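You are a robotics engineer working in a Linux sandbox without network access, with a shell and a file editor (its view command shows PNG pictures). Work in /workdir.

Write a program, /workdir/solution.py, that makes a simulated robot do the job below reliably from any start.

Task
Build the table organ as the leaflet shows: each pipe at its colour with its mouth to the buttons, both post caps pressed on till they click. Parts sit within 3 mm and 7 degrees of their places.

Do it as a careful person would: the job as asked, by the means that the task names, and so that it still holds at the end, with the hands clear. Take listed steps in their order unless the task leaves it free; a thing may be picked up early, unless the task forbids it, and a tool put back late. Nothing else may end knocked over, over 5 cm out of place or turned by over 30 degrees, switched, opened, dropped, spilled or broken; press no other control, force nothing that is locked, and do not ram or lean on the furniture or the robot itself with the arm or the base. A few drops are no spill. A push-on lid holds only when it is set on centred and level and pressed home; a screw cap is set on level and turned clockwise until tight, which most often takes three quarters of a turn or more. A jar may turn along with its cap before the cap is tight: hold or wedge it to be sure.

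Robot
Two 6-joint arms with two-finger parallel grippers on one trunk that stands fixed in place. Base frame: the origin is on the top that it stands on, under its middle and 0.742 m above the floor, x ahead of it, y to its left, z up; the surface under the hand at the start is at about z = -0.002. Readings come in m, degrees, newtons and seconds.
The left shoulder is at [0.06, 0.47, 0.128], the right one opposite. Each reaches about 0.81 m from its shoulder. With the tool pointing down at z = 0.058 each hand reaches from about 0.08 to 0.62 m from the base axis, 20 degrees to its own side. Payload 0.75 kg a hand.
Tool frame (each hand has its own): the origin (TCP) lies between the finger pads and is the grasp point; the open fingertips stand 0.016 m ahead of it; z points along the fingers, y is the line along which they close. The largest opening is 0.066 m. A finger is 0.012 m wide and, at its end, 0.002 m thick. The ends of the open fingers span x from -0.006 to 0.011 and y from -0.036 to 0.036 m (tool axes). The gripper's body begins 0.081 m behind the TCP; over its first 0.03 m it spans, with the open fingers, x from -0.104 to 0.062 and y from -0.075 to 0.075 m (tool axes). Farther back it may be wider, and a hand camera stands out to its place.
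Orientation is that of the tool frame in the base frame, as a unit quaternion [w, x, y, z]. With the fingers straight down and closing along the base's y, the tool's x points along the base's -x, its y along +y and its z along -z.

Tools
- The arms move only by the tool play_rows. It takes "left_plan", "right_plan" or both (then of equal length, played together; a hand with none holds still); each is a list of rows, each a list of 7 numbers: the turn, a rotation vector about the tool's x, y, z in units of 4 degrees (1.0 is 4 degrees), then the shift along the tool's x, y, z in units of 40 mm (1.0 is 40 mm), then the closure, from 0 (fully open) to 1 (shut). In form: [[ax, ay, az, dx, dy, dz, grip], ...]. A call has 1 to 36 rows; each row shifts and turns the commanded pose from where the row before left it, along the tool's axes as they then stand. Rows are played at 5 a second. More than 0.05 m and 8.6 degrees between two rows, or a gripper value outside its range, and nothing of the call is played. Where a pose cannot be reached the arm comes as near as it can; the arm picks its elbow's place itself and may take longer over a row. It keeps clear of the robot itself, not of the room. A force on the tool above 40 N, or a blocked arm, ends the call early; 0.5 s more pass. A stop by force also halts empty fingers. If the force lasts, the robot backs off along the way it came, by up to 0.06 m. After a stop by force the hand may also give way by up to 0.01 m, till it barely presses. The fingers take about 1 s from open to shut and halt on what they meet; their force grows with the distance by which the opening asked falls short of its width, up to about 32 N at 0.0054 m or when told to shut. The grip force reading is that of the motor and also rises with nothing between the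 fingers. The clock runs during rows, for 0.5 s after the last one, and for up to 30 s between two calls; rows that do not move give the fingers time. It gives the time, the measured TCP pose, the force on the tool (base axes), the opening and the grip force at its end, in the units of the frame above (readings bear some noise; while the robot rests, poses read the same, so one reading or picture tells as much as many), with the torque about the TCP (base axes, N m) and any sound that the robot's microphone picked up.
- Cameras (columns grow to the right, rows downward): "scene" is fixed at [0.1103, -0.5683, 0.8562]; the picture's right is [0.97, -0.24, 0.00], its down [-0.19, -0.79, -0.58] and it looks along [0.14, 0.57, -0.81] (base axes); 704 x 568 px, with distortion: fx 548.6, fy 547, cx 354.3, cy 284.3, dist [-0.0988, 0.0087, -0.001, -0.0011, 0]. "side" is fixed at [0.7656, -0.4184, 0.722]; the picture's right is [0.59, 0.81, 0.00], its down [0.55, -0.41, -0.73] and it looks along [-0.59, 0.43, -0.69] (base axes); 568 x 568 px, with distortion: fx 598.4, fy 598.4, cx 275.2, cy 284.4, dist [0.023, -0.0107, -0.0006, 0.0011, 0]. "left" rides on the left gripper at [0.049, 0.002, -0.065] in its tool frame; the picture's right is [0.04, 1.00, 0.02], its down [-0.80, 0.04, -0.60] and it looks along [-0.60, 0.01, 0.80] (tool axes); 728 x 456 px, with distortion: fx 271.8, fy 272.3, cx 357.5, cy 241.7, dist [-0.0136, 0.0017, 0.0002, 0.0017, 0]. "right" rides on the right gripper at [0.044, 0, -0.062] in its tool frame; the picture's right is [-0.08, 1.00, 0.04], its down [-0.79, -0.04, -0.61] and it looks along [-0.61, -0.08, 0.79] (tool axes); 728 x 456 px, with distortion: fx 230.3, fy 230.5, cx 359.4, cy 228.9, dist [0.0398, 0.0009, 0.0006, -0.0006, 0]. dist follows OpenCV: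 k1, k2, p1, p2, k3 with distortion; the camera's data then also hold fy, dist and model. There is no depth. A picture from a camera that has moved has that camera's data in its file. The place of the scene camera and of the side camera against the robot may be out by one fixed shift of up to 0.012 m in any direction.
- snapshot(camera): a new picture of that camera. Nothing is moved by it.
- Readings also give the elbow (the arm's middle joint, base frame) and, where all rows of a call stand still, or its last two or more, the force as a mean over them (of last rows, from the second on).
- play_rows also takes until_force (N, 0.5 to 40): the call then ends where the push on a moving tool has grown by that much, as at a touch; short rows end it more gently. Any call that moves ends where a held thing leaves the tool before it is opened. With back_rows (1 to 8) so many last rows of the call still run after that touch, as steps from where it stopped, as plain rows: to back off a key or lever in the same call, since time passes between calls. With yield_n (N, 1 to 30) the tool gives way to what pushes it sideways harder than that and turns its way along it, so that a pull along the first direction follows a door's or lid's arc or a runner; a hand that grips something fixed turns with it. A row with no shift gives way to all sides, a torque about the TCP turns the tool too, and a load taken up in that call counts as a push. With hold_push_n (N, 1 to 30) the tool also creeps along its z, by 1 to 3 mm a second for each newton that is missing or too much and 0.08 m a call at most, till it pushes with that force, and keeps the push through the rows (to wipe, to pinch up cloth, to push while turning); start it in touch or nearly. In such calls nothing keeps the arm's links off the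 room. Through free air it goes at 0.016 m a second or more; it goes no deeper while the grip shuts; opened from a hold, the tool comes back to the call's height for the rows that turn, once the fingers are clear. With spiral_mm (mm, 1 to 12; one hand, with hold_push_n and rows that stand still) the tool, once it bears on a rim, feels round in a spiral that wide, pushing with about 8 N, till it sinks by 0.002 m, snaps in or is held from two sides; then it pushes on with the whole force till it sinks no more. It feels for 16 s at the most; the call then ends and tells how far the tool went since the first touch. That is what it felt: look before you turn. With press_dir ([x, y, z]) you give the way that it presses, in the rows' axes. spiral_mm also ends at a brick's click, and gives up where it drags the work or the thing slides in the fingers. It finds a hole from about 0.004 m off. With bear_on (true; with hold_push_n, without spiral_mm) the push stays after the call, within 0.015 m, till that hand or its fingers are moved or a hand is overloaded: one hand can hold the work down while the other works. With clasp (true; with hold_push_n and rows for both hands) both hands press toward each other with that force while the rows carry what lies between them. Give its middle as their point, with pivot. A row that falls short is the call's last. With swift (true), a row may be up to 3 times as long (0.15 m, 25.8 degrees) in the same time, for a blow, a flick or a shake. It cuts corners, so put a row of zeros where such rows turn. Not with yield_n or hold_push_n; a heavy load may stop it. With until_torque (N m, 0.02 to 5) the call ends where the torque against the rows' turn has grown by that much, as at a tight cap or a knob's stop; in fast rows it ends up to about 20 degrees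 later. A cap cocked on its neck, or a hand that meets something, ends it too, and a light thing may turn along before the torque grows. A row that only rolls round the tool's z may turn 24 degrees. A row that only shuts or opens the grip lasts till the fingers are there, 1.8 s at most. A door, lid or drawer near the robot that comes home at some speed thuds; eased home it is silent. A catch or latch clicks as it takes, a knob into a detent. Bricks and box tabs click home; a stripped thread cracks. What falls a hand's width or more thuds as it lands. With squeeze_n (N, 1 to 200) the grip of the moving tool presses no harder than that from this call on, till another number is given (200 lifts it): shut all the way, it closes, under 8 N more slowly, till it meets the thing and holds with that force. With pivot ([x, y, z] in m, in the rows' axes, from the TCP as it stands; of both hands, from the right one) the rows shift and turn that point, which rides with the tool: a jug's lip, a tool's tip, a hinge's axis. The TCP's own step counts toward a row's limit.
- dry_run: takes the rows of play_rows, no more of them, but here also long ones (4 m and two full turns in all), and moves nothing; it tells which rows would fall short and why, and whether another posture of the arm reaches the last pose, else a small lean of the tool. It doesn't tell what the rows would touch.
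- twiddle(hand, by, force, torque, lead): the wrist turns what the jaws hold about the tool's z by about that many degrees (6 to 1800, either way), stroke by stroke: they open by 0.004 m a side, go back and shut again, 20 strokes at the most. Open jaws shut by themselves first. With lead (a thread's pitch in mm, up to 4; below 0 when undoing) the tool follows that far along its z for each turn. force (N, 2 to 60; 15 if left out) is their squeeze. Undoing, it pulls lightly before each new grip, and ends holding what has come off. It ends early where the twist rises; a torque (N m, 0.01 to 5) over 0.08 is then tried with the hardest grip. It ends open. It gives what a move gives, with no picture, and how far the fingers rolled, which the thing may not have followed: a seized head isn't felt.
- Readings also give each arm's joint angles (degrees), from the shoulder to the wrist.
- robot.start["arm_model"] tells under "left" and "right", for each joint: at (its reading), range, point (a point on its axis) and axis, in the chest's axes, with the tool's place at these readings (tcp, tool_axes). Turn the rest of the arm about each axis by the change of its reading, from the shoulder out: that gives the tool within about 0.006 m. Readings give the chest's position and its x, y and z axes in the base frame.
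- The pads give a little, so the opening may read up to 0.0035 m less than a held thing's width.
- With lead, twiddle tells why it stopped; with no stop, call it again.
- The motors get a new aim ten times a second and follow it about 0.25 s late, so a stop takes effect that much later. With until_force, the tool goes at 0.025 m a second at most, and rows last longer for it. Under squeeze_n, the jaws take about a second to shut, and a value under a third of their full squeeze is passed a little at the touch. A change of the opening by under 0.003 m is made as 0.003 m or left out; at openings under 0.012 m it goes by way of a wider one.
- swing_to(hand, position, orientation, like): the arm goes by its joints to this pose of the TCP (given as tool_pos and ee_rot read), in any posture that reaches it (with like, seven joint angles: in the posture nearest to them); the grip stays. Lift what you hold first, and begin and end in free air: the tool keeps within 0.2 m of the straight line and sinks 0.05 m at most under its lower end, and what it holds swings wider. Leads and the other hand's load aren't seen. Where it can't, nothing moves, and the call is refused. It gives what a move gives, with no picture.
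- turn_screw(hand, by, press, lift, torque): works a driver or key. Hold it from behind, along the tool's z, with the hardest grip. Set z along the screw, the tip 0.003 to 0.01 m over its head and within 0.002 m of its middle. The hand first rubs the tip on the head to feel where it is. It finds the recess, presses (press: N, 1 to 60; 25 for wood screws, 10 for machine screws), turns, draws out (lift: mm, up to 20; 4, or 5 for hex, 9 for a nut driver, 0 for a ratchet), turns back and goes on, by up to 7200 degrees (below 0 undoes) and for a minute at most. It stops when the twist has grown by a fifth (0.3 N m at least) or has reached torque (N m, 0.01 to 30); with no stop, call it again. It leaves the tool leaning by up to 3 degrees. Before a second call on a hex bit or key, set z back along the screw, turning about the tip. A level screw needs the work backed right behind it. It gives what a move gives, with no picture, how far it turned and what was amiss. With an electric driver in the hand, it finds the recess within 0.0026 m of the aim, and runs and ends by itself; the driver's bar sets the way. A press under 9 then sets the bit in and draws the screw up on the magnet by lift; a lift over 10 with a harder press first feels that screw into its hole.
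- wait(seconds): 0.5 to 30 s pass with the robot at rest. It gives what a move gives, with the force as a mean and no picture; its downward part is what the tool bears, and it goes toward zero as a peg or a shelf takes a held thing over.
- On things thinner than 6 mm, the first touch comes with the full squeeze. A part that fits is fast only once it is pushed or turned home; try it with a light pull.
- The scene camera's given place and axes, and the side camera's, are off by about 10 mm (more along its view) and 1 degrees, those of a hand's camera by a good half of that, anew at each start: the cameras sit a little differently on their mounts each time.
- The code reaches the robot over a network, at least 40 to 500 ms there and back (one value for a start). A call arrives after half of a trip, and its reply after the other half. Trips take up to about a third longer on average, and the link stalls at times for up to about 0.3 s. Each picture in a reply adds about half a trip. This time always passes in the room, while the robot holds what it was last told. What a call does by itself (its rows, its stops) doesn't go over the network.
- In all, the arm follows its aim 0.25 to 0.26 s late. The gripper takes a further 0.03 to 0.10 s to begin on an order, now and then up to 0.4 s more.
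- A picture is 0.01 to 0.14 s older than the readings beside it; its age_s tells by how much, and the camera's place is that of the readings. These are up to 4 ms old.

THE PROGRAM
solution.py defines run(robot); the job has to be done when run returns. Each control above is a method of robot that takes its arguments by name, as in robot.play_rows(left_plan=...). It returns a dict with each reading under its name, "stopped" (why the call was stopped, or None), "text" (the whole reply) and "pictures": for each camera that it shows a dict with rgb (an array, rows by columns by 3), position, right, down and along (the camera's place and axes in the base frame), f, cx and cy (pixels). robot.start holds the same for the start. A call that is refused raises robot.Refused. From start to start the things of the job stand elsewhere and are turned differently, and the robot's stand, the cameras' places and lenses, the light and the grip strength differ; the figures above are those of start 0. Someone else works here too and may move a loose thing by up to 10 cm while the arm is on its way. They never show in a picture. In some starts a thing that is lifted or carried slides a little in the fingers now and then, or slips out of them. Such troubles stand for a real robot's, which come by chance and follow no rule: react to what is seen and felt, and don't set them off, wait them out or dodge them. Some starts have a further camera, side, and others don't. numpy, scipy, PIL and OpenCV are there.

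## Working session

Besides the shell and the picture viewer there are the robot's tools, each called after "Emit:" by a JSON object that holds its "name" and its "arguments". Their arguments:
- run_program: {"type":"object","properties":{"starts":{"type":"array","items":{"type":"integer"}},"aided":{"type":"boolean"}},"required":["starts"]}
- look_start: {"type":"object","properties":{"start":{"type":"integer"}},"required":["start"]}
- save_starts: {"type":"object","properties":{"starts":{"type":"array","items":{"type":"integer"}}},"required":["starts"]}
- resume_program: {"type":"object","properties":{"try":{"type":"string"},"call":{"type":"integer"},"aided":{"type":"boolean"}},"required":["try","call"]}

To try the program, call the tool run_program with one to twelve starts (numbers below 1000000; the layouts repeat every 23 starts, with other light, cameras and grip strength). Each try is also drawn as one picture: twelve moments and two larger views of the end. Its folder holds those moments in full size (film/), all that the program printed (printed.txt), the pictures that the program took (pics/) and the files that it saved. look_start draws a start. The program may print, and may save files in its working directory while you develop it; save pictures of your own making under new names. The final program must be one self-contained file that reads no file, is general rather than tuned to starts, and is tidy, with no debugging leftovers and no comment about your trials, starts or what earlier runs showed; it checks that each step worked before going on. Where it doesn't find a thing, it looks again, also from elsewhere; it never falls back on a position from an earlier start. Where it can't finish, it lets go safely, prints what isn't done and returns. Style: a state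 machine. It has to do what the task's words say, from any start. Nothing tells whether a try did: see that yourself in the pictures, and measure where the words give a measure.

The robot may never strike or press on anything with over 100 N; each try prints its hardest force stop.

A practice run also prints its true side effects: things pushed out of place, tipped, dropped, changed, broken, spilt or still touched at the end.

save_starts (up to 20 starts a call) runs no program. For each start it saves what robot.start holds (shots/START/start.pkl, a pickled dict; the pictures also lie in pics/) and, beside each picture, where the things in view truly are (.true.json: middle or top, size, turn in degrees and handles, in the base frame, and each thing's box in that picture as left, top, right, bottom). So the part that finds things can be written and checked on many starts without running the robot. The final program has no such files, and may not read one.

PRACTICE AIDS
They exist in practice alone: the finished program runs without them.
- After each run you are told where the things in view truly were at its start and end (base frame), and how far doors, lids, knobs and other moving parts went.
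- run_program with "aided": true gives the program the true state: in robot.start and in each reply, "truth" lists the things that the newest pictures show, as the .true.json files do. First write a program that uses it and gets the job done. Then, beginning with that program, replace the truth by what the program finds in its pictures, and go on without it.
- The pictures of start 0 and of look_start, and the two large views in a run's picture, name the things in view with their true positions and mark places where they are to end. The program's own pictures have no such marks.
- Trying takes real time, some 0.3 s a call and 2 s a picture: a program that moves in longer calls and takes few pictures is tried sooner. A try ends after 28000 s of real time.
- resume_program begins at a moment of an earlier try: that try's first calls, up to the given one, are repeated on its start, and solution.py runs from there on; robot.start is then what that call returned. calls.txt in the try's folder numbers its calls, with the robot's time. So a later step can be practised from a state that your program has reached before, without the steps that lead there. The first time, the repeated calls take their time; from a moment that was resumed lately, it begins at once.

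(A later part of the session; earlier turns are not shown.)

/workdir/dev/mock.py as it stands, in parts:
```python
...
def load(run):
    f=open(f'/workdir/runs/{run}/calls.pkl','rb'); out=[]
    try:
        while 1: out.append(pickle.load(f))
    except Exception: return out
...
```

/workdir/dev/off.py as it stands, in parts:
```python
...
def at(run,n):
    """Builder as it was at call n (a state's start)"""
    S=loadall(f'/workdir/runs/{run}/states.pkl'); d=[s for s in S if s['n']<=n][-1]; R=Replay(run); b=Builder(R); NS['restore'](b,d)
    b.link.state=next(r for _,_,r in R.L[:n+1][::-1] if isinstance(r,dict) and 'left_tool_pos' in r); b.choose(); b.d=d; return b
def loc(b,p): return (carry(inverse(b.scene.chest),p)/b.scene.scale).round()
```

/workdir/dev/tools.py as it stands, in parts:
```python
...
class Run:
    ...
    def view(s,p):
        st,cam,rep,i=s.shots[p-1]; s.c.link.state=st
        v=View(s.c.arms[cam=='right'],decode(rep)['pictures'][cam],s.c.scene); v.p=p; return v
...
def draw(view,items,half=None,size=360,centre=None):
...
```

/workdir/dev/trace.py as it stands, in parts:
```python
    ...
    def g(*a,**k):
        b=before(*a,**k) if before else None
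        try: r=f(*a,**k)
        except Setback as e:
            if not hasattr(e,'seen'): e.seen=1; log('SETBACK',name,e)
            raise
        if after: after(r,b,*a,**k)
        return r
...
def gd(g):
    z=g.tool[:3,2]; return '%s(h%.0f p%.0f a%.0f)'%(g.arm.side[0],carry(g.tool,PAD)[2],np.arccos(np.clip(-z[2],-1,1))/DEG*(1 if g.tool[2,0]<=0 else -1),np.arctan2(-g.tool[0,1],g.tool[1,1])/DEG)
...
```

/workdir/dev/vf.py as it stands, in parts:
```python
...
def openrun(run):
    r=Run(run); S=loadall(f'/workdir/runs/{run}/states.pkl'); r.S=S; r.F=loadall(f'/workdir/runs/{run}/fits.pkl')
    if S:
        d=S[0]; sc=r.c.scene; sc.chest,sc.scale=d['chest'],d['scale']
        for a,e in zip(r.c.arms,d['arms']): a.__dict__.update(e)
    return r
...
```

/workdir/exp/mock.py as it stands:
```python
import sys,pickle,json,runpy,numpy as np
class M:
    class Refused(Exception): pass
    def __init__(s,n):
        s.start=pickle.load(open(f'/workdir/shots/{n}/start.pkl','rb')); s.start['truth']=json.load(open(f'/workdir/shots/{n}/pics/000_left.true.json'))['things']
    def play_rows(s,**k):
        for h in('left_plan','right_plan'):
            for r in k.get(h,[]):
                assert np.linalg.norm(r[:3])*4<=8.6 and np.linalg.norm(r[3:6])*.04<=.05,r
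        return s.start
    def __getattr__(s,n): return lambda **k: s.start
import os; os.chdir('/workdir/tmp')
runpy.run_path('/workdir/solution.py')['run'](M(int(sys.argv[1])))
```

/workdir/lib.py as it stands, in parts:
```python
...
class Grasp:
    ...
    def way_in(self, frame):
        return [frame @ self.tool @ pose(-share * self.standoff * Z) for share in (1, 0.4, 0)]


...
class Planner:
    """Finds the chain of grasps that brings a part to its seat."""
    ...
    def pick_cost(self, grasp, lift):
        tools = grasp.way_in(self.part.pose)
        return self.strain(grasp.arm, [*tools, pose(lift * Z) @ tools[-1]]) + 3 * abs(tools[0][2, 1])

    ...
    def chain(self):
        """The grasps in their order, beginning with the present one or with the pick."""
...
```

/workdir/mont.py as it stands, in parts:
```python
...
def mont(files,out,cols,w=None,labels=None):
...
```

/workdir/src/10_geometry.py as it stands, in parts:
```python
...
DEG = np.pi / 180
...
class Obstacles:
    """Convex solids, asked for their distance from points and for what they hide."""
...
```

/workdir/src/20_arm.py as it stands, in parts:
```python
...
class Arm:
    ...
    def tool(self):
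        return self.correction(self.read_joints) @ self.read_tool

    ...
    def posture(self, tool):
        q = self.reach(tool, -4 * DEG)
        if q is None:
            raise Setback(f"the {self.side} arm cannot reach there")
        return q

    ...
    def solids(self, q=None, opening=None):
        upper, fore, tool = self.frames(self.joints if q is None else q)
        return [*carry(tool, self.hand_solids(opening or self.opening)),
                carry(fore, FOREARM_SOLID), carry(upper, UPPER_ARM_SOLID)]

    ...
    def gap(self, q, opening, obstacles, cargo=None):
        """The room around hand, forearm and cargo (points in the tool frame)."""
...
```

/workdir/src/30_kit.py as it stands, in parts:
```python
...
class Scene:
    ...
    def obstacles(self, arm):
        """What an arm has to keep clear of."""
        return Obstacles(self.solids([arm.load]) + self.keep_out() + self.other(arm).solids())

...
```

```bash
cd /workdir && cat src/80_hands.py src/90_job.py; cat build.py; ls dev; cat dev/d4.py dev/trace.py
```

```text
# ---------------------------------------------------------------- handling parts

class Hands(Crew):
    """The crew's ways of finding, taking and setting parts."""

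    # Where to look on the arm's side: a place in the chest's frame, azimuth, elevation and distance.
    STATIONS = [((-160, 0, -30), 90, 75, 260), ((34, 290, 50), 220, 45, 230), ((34, 290, 50), 140, 45, 230),
                ((-20, 340, -10), 120, 80, 290), ((-150, 310, -40), 90, 85, 270),
                ((-110, 190, -30), 180, 70, 220), ((-90, 440, -50), 200, 75, 240), ((60, 440, -30), 100, 65, 240),
                ((70, 200, 0), 270, 80, 270), ((-30, 70, 0), 170, 65, 230), ((-290, 170, -50), 30, 75, 260)]

    def scan(self, arm, station, swing=0):
        """Takes a picture from a station; the list is empty if it cannot be reached."""
        (x, y, z), azimuth, elevation, distance = station
        rise = (-50, 20, 90) if z > 0 else (0,)
        points = [self.scene.at(x + dx, arm.sign * y + dy, z + dz)
                  for dx in (-25, 25) for dy in (-110, -55, 0, 55, 110) for dz in rise]
        azimuth = turn_of(self.scene.chest)[2] + arm.sign * (azimuth + swing) * DEG
        choices = [(abs(change) / 15 + back / 50, heading(azimuth, (elevation + change) * DEG), distance + back)
                   for change in (0, -12, 12, -24) for back in (0, 50)]
        try:
            return [self.look(arm, points, choices, without=self.scene.parts)]
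        except Setback:
            return []

    def spot(self, part, views, upright):
        """Tries to make out a part in these views."""
        part.place = detect(self.scene, part, views, upright, self.rng)
        if part.place is not None and part.kind == "pipe":
            part.votes[:] = 0
            screens = Obstacles(self.scene.solids([part]))
            for view in nearest_views(views, carry(part.pose, part.shape.skin), screens, 6):
                self.sight(part, view, pose(carry(part.pose, part.badge)), leeway(3, 2))
            part.heed_votes()
        return part.place is not None

    def search(self, part, near, views):
        """Looks from more and more places, the nearest to a point first, until the part is found."""
        stations = sorted(itertools.product(self.arms, self.STATIONS), key=lambda entry: norm(
            (self.scene.at(*np.multiply(entry[1][0], (1, entry[0].sign, 1))) - near)[:2]))
        for swing, (arm, station) in itertools.product((0, 100), stations):
            views += self.scan(arm, station, swing)
            if len(views) > 2 and any(self.spot(part, views[-12:], upright) for upright in (part.kind != "cap", False)):
                return
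        raise Setback(f"the {part.name} was not found")

    def sight(self, part, view, pivot, spreads, motion=np.eye(4)):
        screens = Obstacles(self.scene.solids([part]))
        fit = sight(part.shape, motion @ part.pose, pivot, spreads, view, screens, self.rng)
        if part.kind == "pipe" and fit.support > 0.45:
            note_mouth(self.scene, part, fit.pose, view, screens)
        return fit

    def confirm(self, part, view):
        """Takes a loose part's pose anew from a close view; tells whether it is still there."""
        screens, badge = Obstacles(self.scene.solids([part])), carry(part.pose, part.badge)
        guesses = [part.pose] * 4 + (resting_poses(self.scene, part, badge, False) if part.kind == "cap" else [])
        frame, support = best_fit(part, guesses, [view], screens, self.rng)
        if support < 0.55 and not convincing(part, frame, support, [view], screens):
            return False
        part.pose = frame if not part.round else aligned(part.pose, frame)
        return True

    def holds(self, arm, part):
        return arm.grip == 1 and -5 < arm.opening - part.shape.width < 4

    def measure(self, part, view, source, landmark=None):
        """Takes a carried part's place from a view, if need be against a landmark in the same picture."""
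        pivot, motion = part.carrier.tool @ pose(PAD), np.eye(4)
        depth = np.r_[0.006 * carry(inverse(pivot), view.eye), 0, 0, 0]
        covariance = np.outer(depth, depth) + np.diag(leeway(0.08, 0.1) ** 2)
        if landmark:
            ground = self.sight(landmark, view, pivot, leeway(2.5, 0.5))
            if ground.support < 0.4:
                return False
            motion, covariance = ground.motion, covariance + ground.covariance
        fit = self.sight(part, view, pivot, GRIP_PLAY, motion)
        if fit.support < 0.55:
            wider = self.sight(part, view, pivot, GRIP_PLAY * (2.5, 1, 2.5, 1.5, 3, 1.5), motion)
            fit = wider if wider.support > fit.support + 0.1 else fit
        if fit.support > 0.4:
            part.take_clue(source, inverse(motion) @ fit.pose, covariance + fit.covariance)
        return fit.support > 0.4

    def view_in_hand(self, part, landmark=None):
        """Measures how a part lies in the fingers, since it may have slid."""
        if not self.holds(part.carrier, part):
            raise Setback(f"the {part.name} has left the fingers")
        return self.measure(part, self.snap(part.carrier), "hand", landmark)

    def approach(self, grasp, part):
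        """Brings the open fingers up to a part and takes a picture there."""
        arm = grasp.arm
        self.go(arm, arm.posture(grasp.way_in(part.pose)[0]))
        arm.set_fingers(part.opening)
        return self.snap(arm)

    def take(self, grasp, part):
        """Goes the last of the way, in two stretches of which the second makes up for the first, and grips."""
        arm = grasp.arm
        for tool in grasp.way_in(part.pose)[1:]:
            arm.line(tool, 8)
        arm.set_fingers(0)
        if not self.holds(arm, part):
            raise Setback(f"the fingers missed the {part.name}")
        part.pass_to(arm)
        part.place = pose(-carry(part.place, carry(grasp.tool, PAD)) * Y) @ part.place

    def withdraw(self, arm, part):
        """Opens the fingers and draws them back from a part."""
        standoff = Grasp(arm, part, inverse(part.pose) @ arm.tool).standoff
        arm.set_fingers(part.opening)
        arm.line(arm.tool @ pose(-standoff * Z))

    def watch(self, seat, part, tools):
        """Brings the free hand's camera to where it sees the part enter, across what is least known."""
        carrier = part.carrier
        avoid = [solid for tool in tools for solid in carrier.solids(carrier.posture(tool), part.opening)]
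        around = skin(column(part.shape.width / 2, (2, 14)), 20)
        offsets = self.scene.scale * POST_Y * np.array([Y, -Y]) if part.kind == "rack" else [0]
        points = carry(seat.frame, np.vstack([around + seat.lead + seat.entry * Z + offset for offset in offsets]))
        doubt, front = unit(part.doubt(seat.lead)), -seat.frame[:3, 0] * (part.kind == "pipe")
        choices = [(4 * (heading(azimuth) @ doubt) ** 2 - heading(azimuth) @ front + elevation / 40 + distance / 50,
                    heading(azimuth, elevation * DEG), distance)
                   for azimuth in np.arange(0, 360, 20) * DEG for elevation in (15, 28, 42, 56)
                   for distance in (120, 150, 190, 240)]
        return self.look(self.scene.other(carrier), points, choices, avoid, [part])

    def sink(self, arm, depth, pace=2.0):
        """Lowers the hand and tells by how much it fell short."""
        level = arm.tool[2, 3] - depth
        arm.shift(-depth * Z, pace)
        return arm.tool[2, 3] - level
# ---------------------------------------------------------------- the job, as a state machine

class Builder(Hands):
    """Each state does one step, checks it, and returns the state that follows."""

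    def __init__(self, robot):
        super().__init__(robot)
        self.seats, self.seat, self.part, self.chest = [], None, None, None
        self.last_seen, self.failures = np.zeros(3), 0

    def work(self):
        state = self.calibrate
        while state:
            try:
                state = self.step(state)
            except Setback as setback:
                print("Setback:", setback)
                self.failures += 1
                state = self.recover if self.failures < 5 else None

    def step(self, state):
        return state()

    def calibrate(self):
        scene = self.scene
        for arm in self.arms:
            self.park(scene.other(arm))
            if not self.find_chest(arm):
                raise Setback("the wind chest was not found")
            self.study_chest(arm, 5, (220, 270))
            self.study_chest(arm, 6, (140, 190))
        self.chest = Part("chest", "chest", chest_shape(scene.scale), 0)
        self.chest.place = scene.chest
        scene.parts, self.seats = kit_parts(scene.scale), kit_seats(scene, self.calibration.order)
        return self.survey

    def survey(self):
        views = []
        for arm in self.arms[::-1]:
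            self.park(self.scene.other(arm))
            for station in self.STATIONS[:5]:
                views += self.scan(arm, station)
        for upright in (True, False):
            for part in self.scene.parts:
                if part.place is None and not (upright and part.kind == "cap"):
                    self.spot(part, views, upright)
        self.scene.surveyed = True
        return self.choose

    def choose(self):
        self.seat = seat = next((seat for seat in self.seats if not seat.part), None)
        if not seat:
            return self.finish
        loose = [part for part in self.scene.parts if not part.seat and part.kind == seat.kind
                 and (seat.kind != "pipe" or part.name == seat.name)]
        side = np.sign(carry(inverse(self.scene.chest), seat.frame[:3, 3])[1])
        self.part = min(loose, key=lambda part: -1 if part.carrier else 400 if part.place is None
                        else norm(part.middle - self.scene.at(-80, side * 300, 0)))
        return self.carry_on if self.part.carrier else self.find if self.part.place is None else self.pick

    def find(self):
        self.search(self.part, self.last_seen, [])
        return self.choose

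    def lose(self, part):
        self.last_seen = part.middle
        part.pass_to(None)
        part.place = None

    def pick(self):
        part = self.part
        if len(part.turns()) > 2:
            part.pose = levelled(part.pose, self.scene.chest)
        planner, before = Planner(self.scene, part, self.seat), part.pose
        grasp = planner.chain()[0]
        if not self.confirm(part, self.approach(grasp, part)):
            self.lose(part)
            return self.find
        change = twist_of(inverse(before @ grasp.tool) @ part.pose @ grasp.tool)
        if norm(change[:3]) > 12 or norm(change[3:]) > 15 * DEG:
            return self.pick
        self.take(grasp, part)
        grasp.arm.line(pose(planner.lift() * Z) @ grasp.arm.tool)
        return self.carry_on

    def carry_on(self):
        part = self.part
        self.view_in_hand(part)
        part.heed_votes()
        planner = Planner(self.scene, part, self.seat)
        chain = planner.chain()
        if len(chain) == 1:
            return self.insert
        giver, taker = chain[:2]
        self.go(giver.arm, giver.arm.posture(planner.meeting(giver, taker)[1] @ giver.tool))
        self.view_in_hand(part)
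        fit = self.sight(part, self.approach(taker, part), part.pose @ taker.tool, leeway(3, 1.5))
        if fit.support > 0.4:
            part.pose = fit.pose
        self.take(taker, part)
        self.withdraw(giver.arm, part)
        return self.carry_on

    def insert(self):
        part, seat, arm = self.part, self.seat, self.part.carrier
        grasp = Grasp(arm, part, inverse(part.place))
        goal = Planner(self.scene, part, seat).setting(grasp)[1]
        tools = grasp.way_in(goal)
        self.go(arm, arm.posture(pose(seat.clear * Z) @ tools[-1]))
        self.watch(seat, part, [tools[0], tools[-1], pose(seat.entry * Z) @ tools[-1]])
        clicks = self.link.clicks
        for attempt in range(4):
            seen = self.inspect(part, seat)
            if part.heed_votes():
                return self.carry_on
            miss = self.line_up(part, seat, goal, seen)
            level = arm.tool[2, 3] - miss[2]
            if self.sink(arm, miss[2] - seat.entry + 6) < 3.5 or part.kind == "cap":
                break
            arm.line(pose(24 * Z) @ arm.tool, 6)
        else:
            raise Setback(f"the {part.name} did not enter")
        self.sink(arm, arm.tool[2, 3] - level + 4, 4)
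        if part.kind == "cap":
            for force in (12, 20, 28):
                if self.link.clicks == clicks:
                    arm.press(force)
        self.inspect(part, seat)
        part.pass_to(None)
        self.withdraw(arm, part)
        part.pose = goal
        self.measure(part, seat, [self.snap(each) for each in self.arms])
        part.seat, seat.part, self.failures = seat, part, 0
        return self.choose

    def recover(self):
        for arm in self.arms:
            if arm.load and not self.holds(arm, arm.load):
                self.lose(arm.load)
            if not arm.load and arm.grip == 1:
                arm.set_fingers(40)
                arm.line(arm.tool @ pose(-30 * Z))
        return self.choose

    def finish(self):
        for arm in self.arms:
            self.park(arm)


def run(robot):
    Builder(robot).work()
#!/usr/bin/env python3
# usage: build.py [dev files...]  -> solution.py
import sys,glob
src=''.join(open(f).read().rstrip('\n')+'\n\n\n' for f in sorted(glob.glob('/workdir/src/*.py')))
open('/workdir/lib.py','w').write(src.rstrip('\n')+'\n')
for a in sys.argv[1:]:
    src+=(a if '=' in a else open(f'/workdir/dev/{a}.py').read())+'\n\n'
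open('/workdir/solution.py','w').write(src.rstrip('\n')+'\n')
compile(src,'solution.py','exec'); print(src.count('\n'),'lines')
d1.py
d2.py
d3.py
d4.py
ed.py
lin.py
mock.py
off.py
rec.py
res.py
tools.py
trace.py
vf.py
def main(robot):
    import base64,zlib
    b=Builder(robot); restore(b,pickle.loads(zlib.decompress(base64.b64decode(RESUME)))); b.choose()
    for a in b.arms: a.lags=[]; a.sag=USUAL_SAG.copy(); a.friction=USUAL_FRICTION.copy()
    part,seat=b.part,b.seat; arm=part.carrier; lm=b.scene.parts[0]; other=b.scene.other(arm); rng=np.random.default_rng(1)
    grasp=Grasp(arm,part,inverse(part.place)); goal=seat.frame; tools=grasp.way_in(goal)
    b.go(arm,arm.posture(pose(seat.clear*Z)@tools[-1])); av=[tools[0],tools[-1],pose(seat.entry*Z)@tools[-1],arm.tool]
    R=goal[:3,:3]
    def at(x,y,h,tilt=(0,0,0)): return goal@pose(seat.lead+(x,y,seat.entry+h))@turn(np.array(tilt)*DEG)@pose(-seat.lead)@inverse(part.place)
    def look(k): b.view_in_hand(part,lm); b.measure(part,b.snap(other),k,lm)
    def now(tag): r=rel(seat,part.pose); log('NOW',tag,r,b.link.state[arm.side+'_force'] if arm.side+'_force' in b.link.state else ''); return r
    b.view_in_hand(part,lm); b.measure(part,b.watch(seat,part,av),0,lm)
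    arm.line(at(0,0,14),6); look(0); b.measure(part,b.watch(seat,part,av),1,lm)
    def out():
        arm.residual=np.zeros(6); arm.line(pose((14-rel(seat,part.pose)[2])*Z)@arm.tool,5); look(1)
    for k in range(6):
        for h in (9,5.5,2.5): arm.line(at(0,0,h),2); now('peck')
        arm.line(at(0,0,-4),1.5,False); now('PECKED'); out()
    for k in range(8):
        s=np.array([(1,1),(-1,-1),(1,-1),(-1,1)][k%4]); tilt=5*np.array([-s[1],s[0],0])
        for h in (9,4,0.5): arm.line(at(*(-2*s),h,tilt),2); now('tilt')
        arm.line(at(*(1.5*s),-0.5,tilt),1,False); now('slid')
        arm.line(at(*(1.0*s),-5,tilt),1.5,False); now('TILTED'); out()
    for k in range(4):
        s=1.5*heading(rng.uniform(0,7))[:2]
        for h in (8,2): arm.line(at(*s,h),2); now('spiral')
        r=b.link.call('play_rows',**{arm.side+'_plan':[[0,0,0,0,0,0,1]]*3},hold_push_n=2,spiral_mm=[5,9][k%2],press_dir=(-arm.tool[2,:3]).tolist()); now('SPIRALED'); arm.in_step=False; look(1); out()
def wrap(cls,name,after=None,before=None):
    f=getattr(cls,name)
    def g(*a,**k):
        b=before(*a,**k) if before else None
        try: r=f(*a,**k)
        except Setback as e:
            if not hasattr(e,'seen'): e.seen=1; log('SETBACK',name,e)
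            raise
        if after: after(r,b,*a,**k)
        return r
    g.__name__=name; setattr(cls,name,g)
def tw(f): t=twist_of(f); return np.r_[t[:3],t[3:]/DEG]
def gd(g):
    z=g.tool[:3,2]; return '%s(h%.0f p%.0f a%.0f)'%(g.arm.side[0],carry(g.tool,PAD)[2],np.arccos(np.clip(-z[2],-1,1))/DEG*(1 if g.tool[2,0]<=0 else -1),np.arctan2(-g.tool[0,1],g.tool[1,1])/DEG)
FITS=open('fits.pkl','wb'); STATES=open('states.pkl','wb')
def keep(tag,part,view,frame,support,scene): pickle.dump((tag,part.name,view.p,frame,support,np.float32(scene.solids([part]))),FITS); FITS.flush()
def snapstate(b):
    sc=b.scene; ix=lambda L,o:None if o is None else L.index(o)
    return dict(n=Rec.n,pics=Rec.pics,chest=sc.chest,scale=sc.scale,surveyed=sc.surveyed,order=b.calibration.order,
      arms=[{k:(v if k!='palette' else {n:[np.median(s,0)] for n,s in v.items()}) if k!='lags' else v[-40:] for k,v in a.__dict__.items() if k not in('link','load','camera_skin')} for a in b.arms],
      parts=[(p.place,ix(b.arms,p.carrier),ix(b.seats,p.seat),p.votes) for p in sc.parts],clicked=[s.clicked for s in b.seats])
def restore(b,d):
    sc=b.scene; sc.chest,sc.scale,sc.surveyed,b.calibration.order=d['chest'],d['scale'],d['surveyed'],d['order']; b.calibration.count=lambda arm:12
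    for a,e in zip(b.arms,d['arms']): a.__dict__.update(e)
    b.chest=Part('chest','chest',chest_shape(sc.scale),0); b.chest.place=sc.chest; sc.parts,b.seats=kit_parts(sc.scale),kit_seats(sc,d['order'])
    for s,c in zip(b.seats,d['clicked']): s.clicked=c
    for p,(pl,c,s,v) in zip(sc.parts,d['parts']):
        p.place,p.votes=pl,v
        if c is not None: p.carrier=b.arms[c]; p.pass_to(p.carrier)
        if s is not None: p.seat=b.seats[s]; p.seat.part=p
def enter(name):
    def f(b):
        if b.seats: pickle.dump(dict(snapstate(b),state=name),STATES); STATES.flush()
        if name!='choose': log('STATE',name,b.seat and b.seat.name,'cpu %.0f'%time.process_time())
    return f
for n in ('calibrate','survey','choose','find','pick','carry_on','insert','recover','finish','press_cap','check','review','set_down','give_up'):
    if hasattr(Builder,n): wrap(Builder,n,before=enter(n))
def loc(s,f): return carry(inverse(s.scene.chest),f[:3,3])/s.scene.scale
wrap(Crew,'snap',lambda r,b,*a:setattr(r,'p',Rec.pics))
wrap(Crew,'study_chest',lambda r,b,s,arm,*a:log('cal',arm.side,s.calibration.count(arm),np.vstack(s.calibration.misses()).std(),s.scene.chest[:3,3],s.scene.scale*100,arm.offsets/DEG,arm.mount_error[:3]))
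wrap(Planner,'chain',lambda r,b,s:log('chain',*map(gd,r)))
wrap(Hands,'spot',lambda r,b,s,p,v,u:log('spot',p.name,u,*((loc(s,p.pose).round(),p.pose[:3,2],p.votes if p.kind=='pipe' else '') if r else ('NO',))))
def _sight(r,b,s,p,v,*a): keep('sight',p,v,r.pose,r.support,s.scene); log('  sight',p.name,v.arm.side[0],v.p,r.support,r.count,r.change*r.spreads/leeway(1,1))
wrap(Hands,'sight',_sight)
def _conf(r,b,s,p,v): keep('confirm',p,v,p.pose,r,s.scene); log('confirm',r,p.middle-b[0],turn_of(p.pose@inverse(b[1]))/DEG,loc(s,p.pose))
wrap(Hands,'confirm',_conf,lambda s,p,v:(p.middle,p.pose))
def rel(seat,f):
    e=inverse(seat.frame)@f; return np.r_[carry(e,seat.lead)-seat.lead-seat.entry*Z,e[:2,2]/DEG,(np.arctan2(e[1,0]-e[0,1],e[0,0]+e[1,1])/DEG+90)%180-90]
def _meas(r,b,s,p,v,src,lm=None):
    if lm and r: log('measure',src,rel(s.seat,p.pose),'own-fused',rel(s.seat,p.carrier.tool@p.clues[src][0])-rel(s.seat,p.pose),'doubt',p.doubt(s.seat.lead)[:2])
    elif not r: log('measure',src,'FAILED')
wrap(Hands,'measure',_meas)
wrap(Hands,'sink',lambda r,b,s,arm,d,*a:log('sink',d,'short',r,'moved',(arm.tool-b)[:3,3],s.link.state[arm.side+'_force']),lambda s,arm,*a:arm.tool)
wrap(Arm,'line',lambda r,b,s,goal,*a,**k:log('  line',s.side[0],'%.0f'%norm((goal-b)[:3,3]),'err(tool)',tw(inverse(goal)@s.tool)),lambda s,*a,**k:s.tool)
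wrap(Arm,'shift',lambda r,b,s,way,*a:log('  shift',way,'err',(s.tool-b)[:3,3]-way),lambda s,*a:s.tool)
wrap(Arm,'press',lambda r,b,s,f:log('press',f,'moved',(s.tool-b)[:3,3],s.link.clicks),lambda s,*a:s.tool)
wrap(Arm,'travel',lambda r,b,s,c:log('  travel',s.side[0],len(c),(c[-1]/DEG).round(),'err',(s.tool-s.forward(c[-1]))[:3,3]))
wrap(Arm,'set_fingers',lambda r,b,s,o:o==0 and log('grip',s.side[0],s.opening))
def main(robot):
    b=Builder(robot)
    if 'RESUME' in globals():
        import base64,zlib
        restore(b,pickle.loads(zlib.decompress(base64.b64decode(RESUME)))); b.calibrate=b.choose
    b.work()
```

```bash
cd /workdir && cat dev/rec.py dev/res.py dev/off.py dev/ed.py dev/vf.py lg py; cat tmp/t20.py; ls runs runs/015* | head -60
```

```text
import pickle, traceback, time, sys
LOG=[]
def log(*a):
    s=' '.join(np.array2string(x,precision=2,suppress_small=True,max_line_width=250) if isinstance(x,np.ndarray) else ('%.2f'%x if isinstance(x,(float,np.floating)) else str(x)) for x in a)
    s='%4d %6.1f p%-3d %s'%(Rec.n,Rec.t,Rec.pics,s)
    with open('log.txt','a') as f: f.write(s+'\n')
class Rec:
    n=0; t=0.0; pics=0; truth=None
    def __init__(s,robot):
        s.robot=robot; s.start=robot.start; s.Refused=robot.Refused; s.f=None if type(robot).__name__ in ('Replay','Mock') else open('calls.pkl','wb'); s.dump(('start',{},robot.start)); Rec.truth=robot.start.get('truth')
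    def dump(s,e):
        if s.f is None: return
        r=e[2]
        if isinstance(r,dict) and r.get('pictures'):
            r=dict(r); r['pictures']={k:dict(p,rgb=None,png=cv2.imencode('.png',np.asarray(p['rgb']))[1].tobytes()) for k,p in r['pictures'].items()}
        pickle.dump((e[0],e[1],r),s.f); s.f.flush()
    def __getattr__(s,name):
        def call(**k):
            Rec.n+=1
            try: r=getattr(s.robot,name)(**k)
            except s.Refused as e:
                s.dump((name,k,str(e))); log('REFUSED',name,e); raise
            s.dump((name,k,r)); Rec.t=r.get('time_s') or Rec.t; Rec.pics+=name=='snapshot'; Rec.truth=r.get('truth') or Rec.truth
            if r.get('stopped'): log('STOPPED',name,r['stopped'])
            extra=[l for l in r['text'].split('\n') if not l.startswith(('left','right','chest','time_s'))]
            if extra and name!='snapshot': log('TEXT',name,' | '.join(extra)[:300])
            return r
        return call
def run(robot):
    t=time.process_time()
    try: main(Rec(robot))
    except Exception: log(traceback.format_exc()); print(traceback.format_exc()[-300:])
    log('cpu',time.process_time()-t)
# res.py run [call] -> lists states or prints RESUME arg
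from vf import *
import base64,zlib
S=loadall(f'/workdir/runs/{sys.argv[1]}/states.pkl')
if len(sys.argv)<3: print(' '.join(f"{s['n']}:{s['state']}" for s in S if s['state']!='choose'))
else:
    d=[s for s in S if s['n']==int(sys.argv[2])][-1]; print("RESUME='%s'"%base64.b64encode(zlib.compress(pickle.dumps(d))).decode())
from vf import *
def trace_ns():
    ns=dict(lib.__dict__); s=open('/workdir/dev/trace.py').read()
    exec(s[s.index('def tw'):s.index('FITS=')]+s[s.index('def restore'):s.index('def enter')],ns); return ns
NS=trace_ns(); gd=NS['gd']; tw=NS['tw']
def at(run,n):
    """Builder as it was at call n (a state's start)"""
    S=loadall(f'/workdir/runs/{run}/states.pkl'); d=[s for s in S if s['n']<=n][-1]; R=Replay(run); b=Builder(R); NS['restore'](b,d)
    b.link.state=next(r for _,_,r in R.L[:n+1][::-1] if isinstance(r,dict) and 'left_tool_pos' in r); b.choose(); b.d=d; return b
def loc(b,p): return (carry(inverse(b.scene.chest),p)/b.scene.scale).round()
def sub(f,a,b,n=1):
    import glob
    f=glob.glob('/workdir/src/'+f+'*')[0] if f[0].isdigit() else f
    s=open(f).read(); assert s.count(a)>=1,(f,a); assert n!=1 or s.count(a)==1,(f,a,s.count(a)); open(f,'w').write(s.replace(a,b))
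def put(f,name,text):
    """replace the def/class of this name by text"""
    import glob,re
    f=glob.glob('/workdir/src/'+f+'*')[0] if f[0].isdigit() else f
    L=open(f).read().split('\n'); hits=[i for i,l in enumerate(L) if re.match(r'\s*(def|class) '+name+r'\b',l)]; assert len(hits)==1,(name,hits)
    i=hits[0]; ind=len(L[i])-len(L[i].lstrip()); j=i+1
    while j<len(L) and (not L[j].strip() or len(L[j])-len(L[j].lstrip())>ind): j+=1
    while not L[j-1].strip(): j-=1
    if not text:
        while L[i-1].strip().startswith('@'): i-=1
        while j<len(L)-1 and not L[j].strip(): j+=1
    open(f,'w').write('\n'.join(L[:i]+(text.strip('\n').split('\n') if text else [])+L[j:]))
# vf.py run cols size pics...   (pic or pic:half or pic:f for full)
from tools import *
def loadall(f):
    f=open(f,'rb'); out=[]
    try:
        while 1: out.append(pickle.load(f))
    except Exception: return out
def openrun(run):
    r=Run(run); S=loadall(f'/workdir/runs/{run}/states.pkl'); r.S=S; r.F=loadall(f'/workdir/runs/{run}/fits.pkl')
    if S:
        d=S[0]; sc=r.c.scene; sc.chest,sc.scale=d['chest'],d['scale']
        for a,e in zip(r.c.arms,d['arms']): a.__dict__.update(e)
    return r
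if __name__=='__main__':
    r=openrun(sys.argv[1]); cols,size=int(sys.argv[2]),int(sys.argv[3]); sc=r.c.scene
    shapes={p.name:p.shape for p in kit_parts(sc.scale)}; shapes['chest chest']=chest_shape(sc.scale); ims=[];lab=[]
    for a in sys.argv[4:]:
        p,_,h=a.partition(':'); p=int(p); v=r.view(p); last={}
        for f in r.F:
            if f[2]==p: last[f[1]]=f
        items=[(shapes[f[1]],f[3],Obstacles(f[5])) for f in last.values() if f[3] is not None]
        if h=='f' or not items: ims.append(draw(v,items,364,size,np.array([364,228]))[int(size*.18):int(size*.82)])
        else: ims.append(draw(v,items,float(h) if h else None,size))
        lab.append('%d%s '%(p,v.arm.side[0])+' '.join('%.2f'%f[4] for f in last.values()))
    mont(ims,'/workdir/tmp/m.png',cols,None,lab)
#!/bin/bash
# lg run from to [pattern to drop]
awk -v a=${2:-0} -v b=${3:-99999} '$1>=a && $1<=b' runs/$1/log.txt | grep -Ev "${4:-travel|  sight}" | sed -E 's/^ *([0-9]+) +[0-9.]+ /\1 /; s/  +/ /g; s/\[ /[/g; s/ \]/]/g; s/([0-9]\.[0-9])[0-9]([] ])/\1\2/g' | cut -c1-170
#!/bin/bash
OPENBLAS_NUM_THREADS=1 PYTHONPATH=$PYTHONPATH:/workdir/dev:/workdir exec python3 "$@"
from tools import *
os.chdir('tmp'); ns=dict(lib.__dict__); exec(open('../dev/trace.py').read().split('def tw')[1].split('FITS')[0].join(['def tw','']),ns); gd=ns['gd']
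for n in map(int,sys.argv[1:]):
    r=Run(f'011_start{n}'); sc=r.c.scene; sc.parts=truthparts(r); sc.surveyed=True; seats=kit_seats(sc,list(PIPES)); print(n,sc.chest[:3,3]); rng=np.random.default_rng(n)
    for s in (1,-1):
        p=kit_parts(sc.scale)[9]; p.place=pose(sc.at(-190,s*320,-35.4),spin_z(rng.uniform(0,7))@spin_y(np.pi/2)); sc.parts.append(p)
    for seat in seats:
        L=[p for p in sc.parts if not p.seat and p.kind==seat.kind and (p.kind!='pipe' or p.name==seat.name)]
        if not L: continue
        side=np.sign(carry(inverse(sc.chest),seat.frame[:3,3])[1]); p=min(L,key=lambda p:norm(p.middle-sc.at(-80,side*300,0))); t=time.time(); P=Planner(sc,p,seat)
        try: c=P.chain(); print('  ',seat.name,p.middle.round(),*map(gd,c),'%.1f %.1f'%(P.pick_cost(c[0],P.lift()),P.setting(c[-1])[0]),[(round(float(P.meeting(*q)[0]),1)) for q in zip(c,c[1:])],'t%.1f'%(time.time()-t))
        except Setback as e: print('  ',e,time.time()-t)
        p.place=seat.frame; p.seat=seat
runs:
002_start1
003_start0
004_start0
005_start0
005_start1
005_start2
006_start0
006_start1
006_start2
007_start1
008_start1
009_start1
010_start1
011_start0
011_start15
011_start19
011_start2
011_start3
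011_start6
011_start8
011_start9
012_start9
013_start3
013_start6
013_start9
014_start3
014_start6
015_start6

runs/015_start6:
calls.pkl
calls.txt
film
film.png
fits.pkl
log.txt
pics
printed.txt
solution.py
states.pkl
```

View /workdir/start0/pics/000_scene.png

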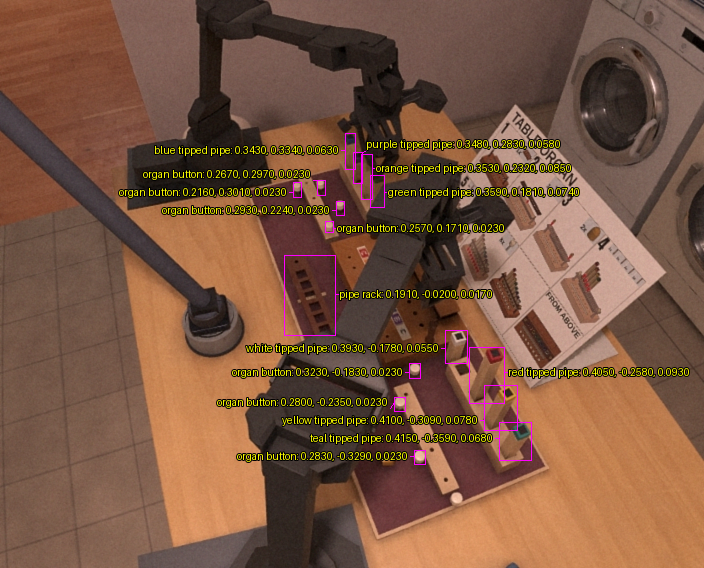

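```bash
cd /workdir && grep -n -A4 -B1 "spiral" runs/015_start6/log.txt | grep -v sight | tail -50 | cut -c1-330; tail -30 runs/015_start6/calls.txt | cut -c1-200
```

```text
246- 124  811.5 p35    line l 13 err(tool) [-0.27  0.13  0.29  0.06  0.29 -0.13]
247: 124  811.5 p35  NOW spiral [-1.54 -1.18  7.66  0.04  0.29  0.14] [-6.2, 5.7, -2.8]
248- 125  813.5 p35    line l 6 err(tool) [-0.42 -0.47  1.06 -0.12 -0.22  0.28]
249: 125  813.5 p35  NOW spiral [-0.74 -0.65  0.89 -0.11 -0.22 -0.29] [0.2, 1.0, 1.7]
250- 126  825.6 p35  STOPPED play_rows stopped in row 3 (left hand): it sank and bears again, or is held from two sides; the commanded pose is now the measured one
251- 126  825.6 p35  TEXT play_rows the left tool went since the first touch: [-0.0005, 0.0004, -0.0059] | stopped in row 3 (left hand): it sank and bears again, or is held from two sides; the commanded pose is now the measured one
252- 126  825.6 p35  NOW SPIRALED [ -1.41  -1.82 -45.69  -0.8    0.21  -0.24] [-0.3, -0.3, 0.2]
--
266- 133  835.2 p39    line l 9 err(tool) [ 1.58 -1.42 -3.09  0.13  0.17  0.07]
267: 133  835.2 p39  NOW spiral [ 3.09  1.22 11.36 -0.14  0.17  0.03] [-3.5, 2.2, -0.1]
268- 134  837.7 p39    line l 9 err(tool) [-1.01  0.92  1.84 -0.03 -0.29  0.2 ]
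269: 134  837.7 p39  NOW spiral [ 0.66  0.54 -0.09 -0.11 -0.29 -0.17] [0.8, -0.5, 4.4]
270- 135  846.1 p39  STOPPED play_rows stopped in row 3 (left hand): it sank and bears again, or is held from two sides; the commanded pose is now the measured one
271- 135  846.1 p39  TEXT play_rows the left tool went since the first touch: [-0.0026, -0.0011, -0.0452] | stopped in row 3 (left hand): it sank and bears again, or is held from two sides; the commanded pose is now the measured one
272- 135  846.1 p39  NOW SPIRALED [ -0.44  -2.54 -45.38  -0.99   0.75  -0.32] [-1.3, 0.9, -0.6]
--
286- 142  856.0 p43    line l 10 err(tool) [-2.28 -0.18  1.14 -0.71 -0.18 -0.55]
287: 142  856.0 p43  NOW spiral [-0.74  2.45  5.6   0.89 -0.16 -0.08] [-3.4, 1.4, 0.2]
288- 143  857.8 p43    line l 4 err(tool) [ 0.68 -0.87 -1.39  0.3   0.26  0.42]
289: 143  857.8 p43  NOW spiral [ 2.6   1.27  3.52 -0.51  0.25 -0.1 ] [7.4, -3.8, 2.2]
290- 144  879.0 p43  TEXT play_rows the left tool went since the first touch: [-0.0061, 0.0027, -0.0404]
291- 144  879.0 p43  NOW SPIRALED [  0.05   0.67 -40.35  -2.98   2.11  -0.53] [0.5, 0.5, 4.5]
--
305- 151  888.9 p47    line l 11 err(tool) [-1.85 -1.15 -0.87  0.37  0.   -0.05]
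306: 151  888.9 p47  NOW spiral [ 3.03  2.48  7.35 -0.24 -0.01  0.29] [-7.2, 3.0, -3.1]
307- 152  890.9 p47    line l 6 err(tool) [ 0.61  0.34  1.89 -0.18  0.12  0.16]
308: 152  890.9 p47  NOW spiral [ 0.98 -1.43  1.06  0.02  0.12 -0.24] [0.9, -0.9, 2.6]
309- 153  912.9 p47  STOPPED play_rows stopped in row 3 (left hand): it sank and bears again, or is held from two sides; the commanded pose is now the measured one
310- 153  912.9 p47  TEXT play_rows the left tool went since the first touch: [-0.0042, 0.0058, -0.0401] | stopped in row 3 (left hand): it sank and bears again, or is held from two sides; the commanded pose is now the measured one
311- 153  912.9 p47  NOW SPIRALED [ -1.55   1.06 -40.26  -0.68   1.61  -1.14] [-1.1, 0.9, 0.3]
462 831.8 s play_rows
463 832.1 s snapshot
464 832.7 s snapshot
465 835.2 s play_rows
466 837.7 s play_rows
467 846.1 s play_rows
468 846.5 s snapshot
469 847.1 s snapshot
470 848.5 s swing_to
471 852.3 s play_rows
472 852.6 s snapshot
473 853.3 s snapshot
474 856.0 s play_rows
475 857.8 s play_rows
476 879.0 s play_rows
477 879.3 s snapshot
478 880.0 s snapshot
479 881.4 s swing_to
480 885.0 s play_rows
481 885.3 s snapshot
482 886.0 s snapshot
483 888.9 s play_rows
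484 890.9 s play_rows
485 912.9 s play_rows
486 913.2 s snapshot
487 913.9 s snapshot
488 915.3 s swing_to
489 919.0 s play_rows
490 919.3 s snapshot
491 920.0 s snapshot
```

```bash
cd /workdir && cat dev/tools.py dev/mock.py | cut -c1-260; ./py dev/res.py 013_start3; ./py dev/res.py 013_start6; ./py dev/res.py 013_start9
```

```text
import sys,os; sys.path[:0]=['/workdir','/workdir/dev']
os.environ['OPENBLAS_NUM_THREADS']='1'
from lib import *
import lib,pickle,time
from mock import *
from mont import mont
np.set_printoptions(precision=2,suppress=True,linewidth=220)
def getcal(c): return (c.scene.chest,c.scene.scale,[(a.offsets,a.mount_error) for a in c.arms])
def setcal(c,v):
    c.scene.chest,c.scene.scale=v[:2]
    for a,o in zip(c.arms,v[2]): a.offsets,a.mount_error=o
class Run:
    def __init__(s,run):
        s.run=run; r=Replay(run); s.c=Crew(r); s.L=r.L; s.truth=r.start.get('truth'); s.shots=[]; st=r.start
        for i,(n,k,rep) in enumerate(r.L):
            if isinstance(rep,str): continue
            if 'left_tool_pos' in rep: st=rep
            if n=='snapshot': s.shots.append((st,k['camera'],rep,i))
        f=f'/workdir/runs/{run}/cal.pkl'
        if os.path.exists(f): setcal(s.c,pickle.load(open(f,'rb')))
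    def view(s,p):
        st,cam,rep,i=s.shots[p-1]; s.c.link.state=st
        v=View(s.c.arms[cam=='right'],decode(rep)['pictures'][cam],s.c.scene); v.p=p; return v
    def savecal(s): pickle.dump(getcal(s.c),open(f'/workdir/runs/{s.run}/cal.pkl','wb'))
def draw(view,items,half=None,size=360,centre=None):
    P=[]
    for shape,f,screens in items:
        p,_=shape.edges(f,view.eye); P.append(view.project(p[view.shows(p,screens)]))
    A=P[0] if P else []
    if half and centre is None: centre=view.project(carry(items[0][1],Z*(25 if items[0][0].length>60 else 8)))
    if centre is None: centre=(A.min(0)+A.max(0))/2 if len(A) else np.array([364,228])
    if half is None: half=np.ptp(A,axis=0).max()/2+12 if len(A) else 300
    z=size/(2*half); M=np.array([[z,0,size/2-z*centre[0]],[0,z,size/2-z*centre[1]]])
    I=cv2.warpAffine(np.ascontiguousarray(view.rgb[...,::-1]),M,(size,size),flags=cv2.INTER_CUBIC); I=(255*(I/255.)**.75).astype(np.uint8)
    for k,p in enumerate(P):
        for q in p*z+M[:,2]: cv2.circle(I,tuple((q*8).round().astype(int)),6,[(0,255,0),(255,255,0),(255,0,255)][k%3],-1,cv2.LINE_AA,3)
    return I
def truthparts(r,truth=None):
    sc=r.c.scene; out=[]; kit=kit_parts(sc.scale)
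    for t in truth or r.truth:
        n=t['name'].split()[0]; kind='pipe' if n in PIPES else 'rack' if 'rack' in t['name'] else 'button' if 'button' in t['name'] else 'cap' if 'cap' in t['name'] else None
        if not kind: continue
        p=next(p for p in kit if p.kind==kind and p.place is None and (kind!='pipe' or p.colour==n))
        p.place=pose(1e3*np.array(t['centre']),spin_z((t['yaw']+90)*DEG))@pose(-p.shape.middle); p.tilt=t['tilt']; out.append(p)
    return out
def sideview(v,frame,half,zs,s,ppm=8):
    """picture laid on the plane through the frame's z axis that faces the camera"""
    e=carry(inverse(frame),v.eye); a=unit(np.cross(Z,e)); us=np.arange(-half,half+1e-6,1/ppm); ws=np.arange(zs[1],zs[0]-1e-6,-1/ppm)
    P=carry(frame,s*(ws[:,None,None]*Z+us[None,:,None]*a)); I=cv2.remap(np.ascontiguousarray(v.rgb[...,::-1]),v.project(P).astype(np.float32),None,cv2.INTER_CUBIC); I=(255*(I/255.)**.7).astype(np.uint8)
    for z in range(int(zs[0])//5*5,int(zs[1]),5): y=int((zs[1]-z)*ppm); cv2.line(I,(0,y),(8,y),(0,255,255)); cv2.putText(I,str(z),(9,y+4),0,.35,(0,255,255))
    for u in range(-int(half)//5*5,int(half)+1,5): x=int((u+half)*ppm); cv2.line(I,(x,0),(x,8),(0,255,255))
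    cv2.putText(I,'el%d d%d'%(np.arcsin(unit(e-Z*np.mean(zs))[2])/DEG,norm(e-Z*np.mean(zs))),(30,24),0,.45,(0,255,255)); return I
import sys,pickle,json,runpy,os,cv2,numpy as np
def load(run):
    f=open(f'/workdir/runs/{run}/calls.pkl','rb'); out=[]
    try:
        while 1: out.append(pickle.load(f))
    except Exception: return out
def decode(r):
    if r.get('pictures'): r=dict(r,pictures={k:dict(p,rgb=cv2.imdecode(np.frombuffer(p['png'],np.uint8),1)) for k,p in r['pictures'].items()})
    return r
class End(BaseException): pass
class Replay:
    class Refused(Exception): pass
    def __init__(s,run): s.L=load(run); s.start=decode(s.L[0][2]); s.i=0
    def __getattr__(s,name):
        def call(**k):
            if name=='wait' and s.i==0 and s.L[1][0]!='wait': return s.start
            s.i+=1
            if s.i>=len(s.L) or s.L[s.i][0]!=name: raise End(s.i,name)
            r=s.L[s.i][2]
            if isinstance(r,str): raise s.Refused(r)
            return decode(r)
        return call
85:survey 117:pick 125:carry_on 126:insert 163:pick 171:carry_on 172:insert 199:find 230:pick 238:carry_on 239:insert 268:recover 268:pick 271:find 316:pick 318:recover 318:pick 318:recover 318:pick 318:recover 318:pick
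82:survey 114:pick 122:carry_on 123:insert 180:recover 180:carry_on 181:insert 205:pick 213:carry_on 214:insert 243:find 253:pick 261:carry_on 262:insert 289:pick 297:carry_on 310:carry_on 322:carry_on 323:insert 331:carry_on 332:insert 371:pick 380:carry_on 381:recover 381:carry_on 382:recover 382:carry_on 383:recover 383:carry_on 384:recover 384:carry_on
86:survey 118:pick 126:carry_on 127:insert 184:recover 184:carry_on 185:insert 235:pick 235:recover 235:pick 235:recover 235:pick 235:recover 235:pick 235:recover 235:pick
```

```bash
cd /workdir && python3 build.py rec trace && ./lg 013_start3 262 330 | head -40; cat > tmp/t30.py <<'E'
from off import *
L=load('013_start3')+load('013_start6')
for n,k,r in L:
    if isinstance(r,dict) and 'heard' in r.get('text',''): print(n,[x for x in r if not x.startswith(('left','right'))],r.get('heard'))
E
./py tmp/t30.py
```

```text
1984 lines
262 p95 press 28 moved [1.2 -0.5 -1.1] 0
264 p97 measure [8.1 -5.0 3.6] over entry -6.5 lean [-0.0 -3.5] yaw -30.7 vs model [3.2 -2.5 -4.2]
265 p97 TEXT play_rows heard: thud
266 p97 line r 38 err(tool) [-2.1 0.7 3.5 -0.4 0.1 -0.1]
268 p99 SETBACK measure the brass cap could not be made out at its seat
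268 p99 STATE recover right cap cpu 57
268 p99 STATE pick right cap cpu 57
268 p99 chain r(h8 p0 a150)
271 p100 confirm False [0. 0. 0.] [0. 0. 0.] [0. -137. 64.]
271 p100 STATE find right cap cpu 58
283 p103 spot brass cap False NO
283 p103 spot brass cap False NO
286 p104 spot brass cap False NO
286 p104 spot brass cap False NO
289 p105 spot brass cap False NO
289 p105 spot brass cap False NO
292 p106 spot brass cap False NO
292 p106 spot brass cap False NO
295 p107 spot brass cap False NO
295 p107 spot brass cap False NO
298 p108 spot brass cap False NO
298 p108 spot brass cap False NO
301 p109 spot brass cap False NO
301 p109 spot brass cap False NO
304 p110 spot brass cap False NO
304 p110 spot brass cap False NO
307 p111 spot brass cap False NO
307 p111 spot brass cap False NO
310 p112 spot brass cap False NO
310 p112 spot brass cap False NO
313 p113 spot brass cap False NO
313 p113 spot brass cap False NO
316 p114 spot brass cap False NO
316 p114 spot brass cap False [-6. 344. -48.] [-0.0 0. 1.] 
316 p114 STATE pick right cap cpu 64
316 p114 chain l(h8 p60 a180)
318 p114 SETBACK pick no free way for the left arm
318 p114 STATE recover right cap cpu 66
318 p114 STATE pick right cap cpu 66
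318 p114 chain l(h8 p60 a180)
play_rows ['stopped', 'text', 'time_s', 'chest position', 'chest axes', 'heard', 'truth', 'pictures'] snap
play_rows ['stopped', 'text', 'time_s', 'chest position', 'chest axes', 'heard', 'truth', 'pictures'] thud
play_rows ['stopped', 'text', 'time_s', 'chest position', 'chest axes', 'heard', 'truth', 'pictures'] thud
```

View /workdir/runs/013_start3/film.png

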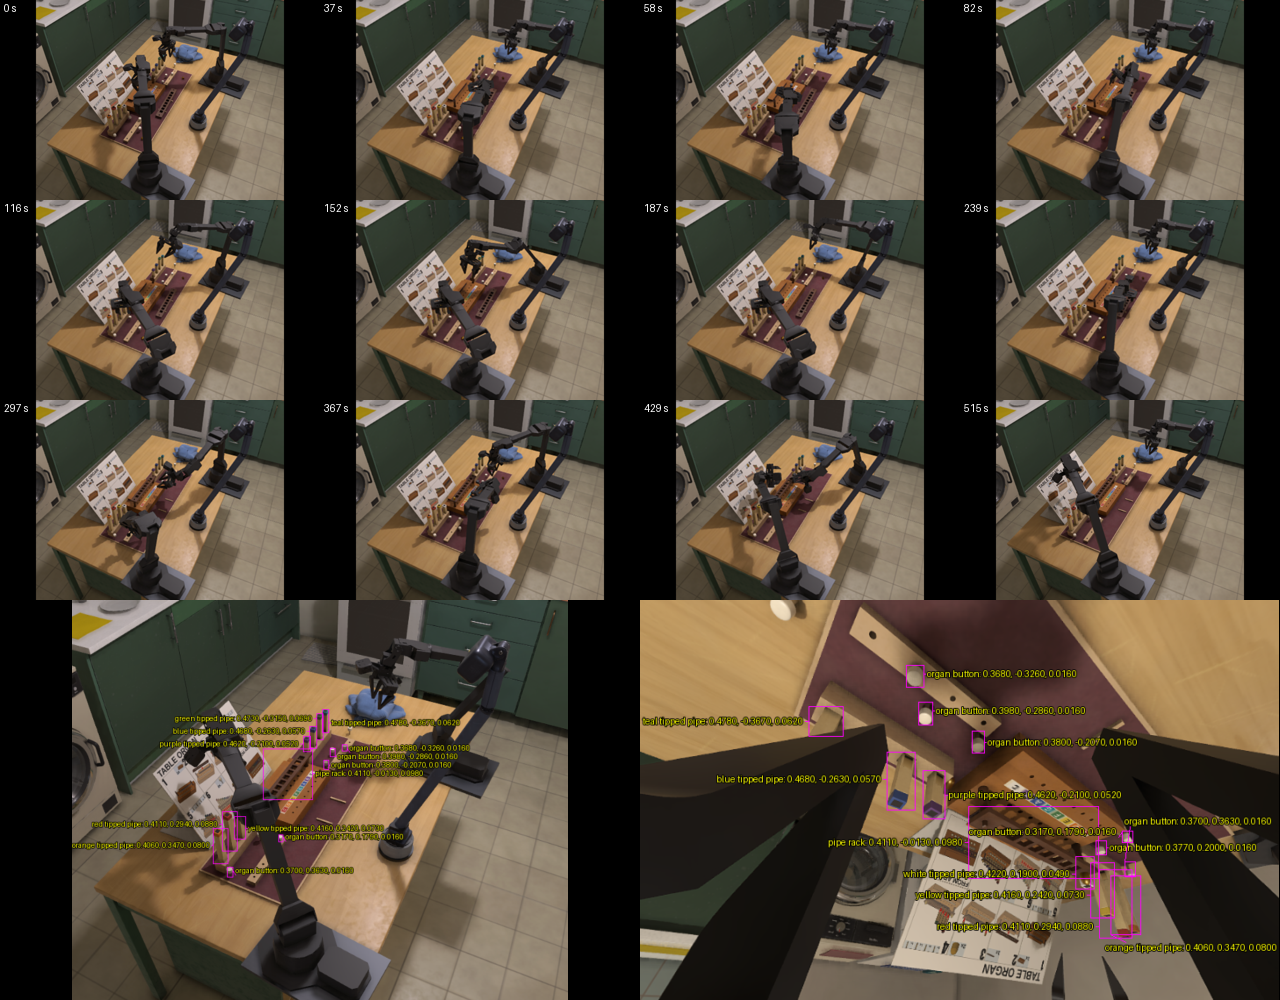

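```bash
cd /workdir && cat > tmp/t31.py <<'E'
from off import *
b=at('013_start3',318); arm=b.arms[0]; sc=b.scene; p=b.part
print(arm.joints/DEG,loc(b,arm.tool[:3,3]),arm.gap(arm.joints,66,sc.obstacles(arm)))
P=Planner(sc,p,b.seat); g=P.chain()[0]; q=arm.posture(g.way_in(p.pose)[0]); print(gd(g),q/DEG,arm.gap(q,66,sc.obstacles(arm)),arm.gap(q,p.opening,sc.obstacles(arm)),P.pick_cost(g,35))
r=openrun('013_start3'); ims=[]
for k in (101,102,103,104,105,106,112,113,114):
    v=r.view(k); ims.append(draw(v,[(p.shape,p.pose,Obstacles(sc.solids([p])))],364,500,np.array([364,228]))[90:410])
mont(ims,'tmp/m.png',3,None,None)
E
./py tmp/t31.py
```

```text
[ -30.66   35.07   36.59  -11.7   111.45 -101.94] [ 79. 196. 207.] 38.8988037109375
l(h8 p60 a180) [-14.15  49.66  70.06 -19.73 115.96 160.21] -1.0 -1.0 3.6466741846578508
```

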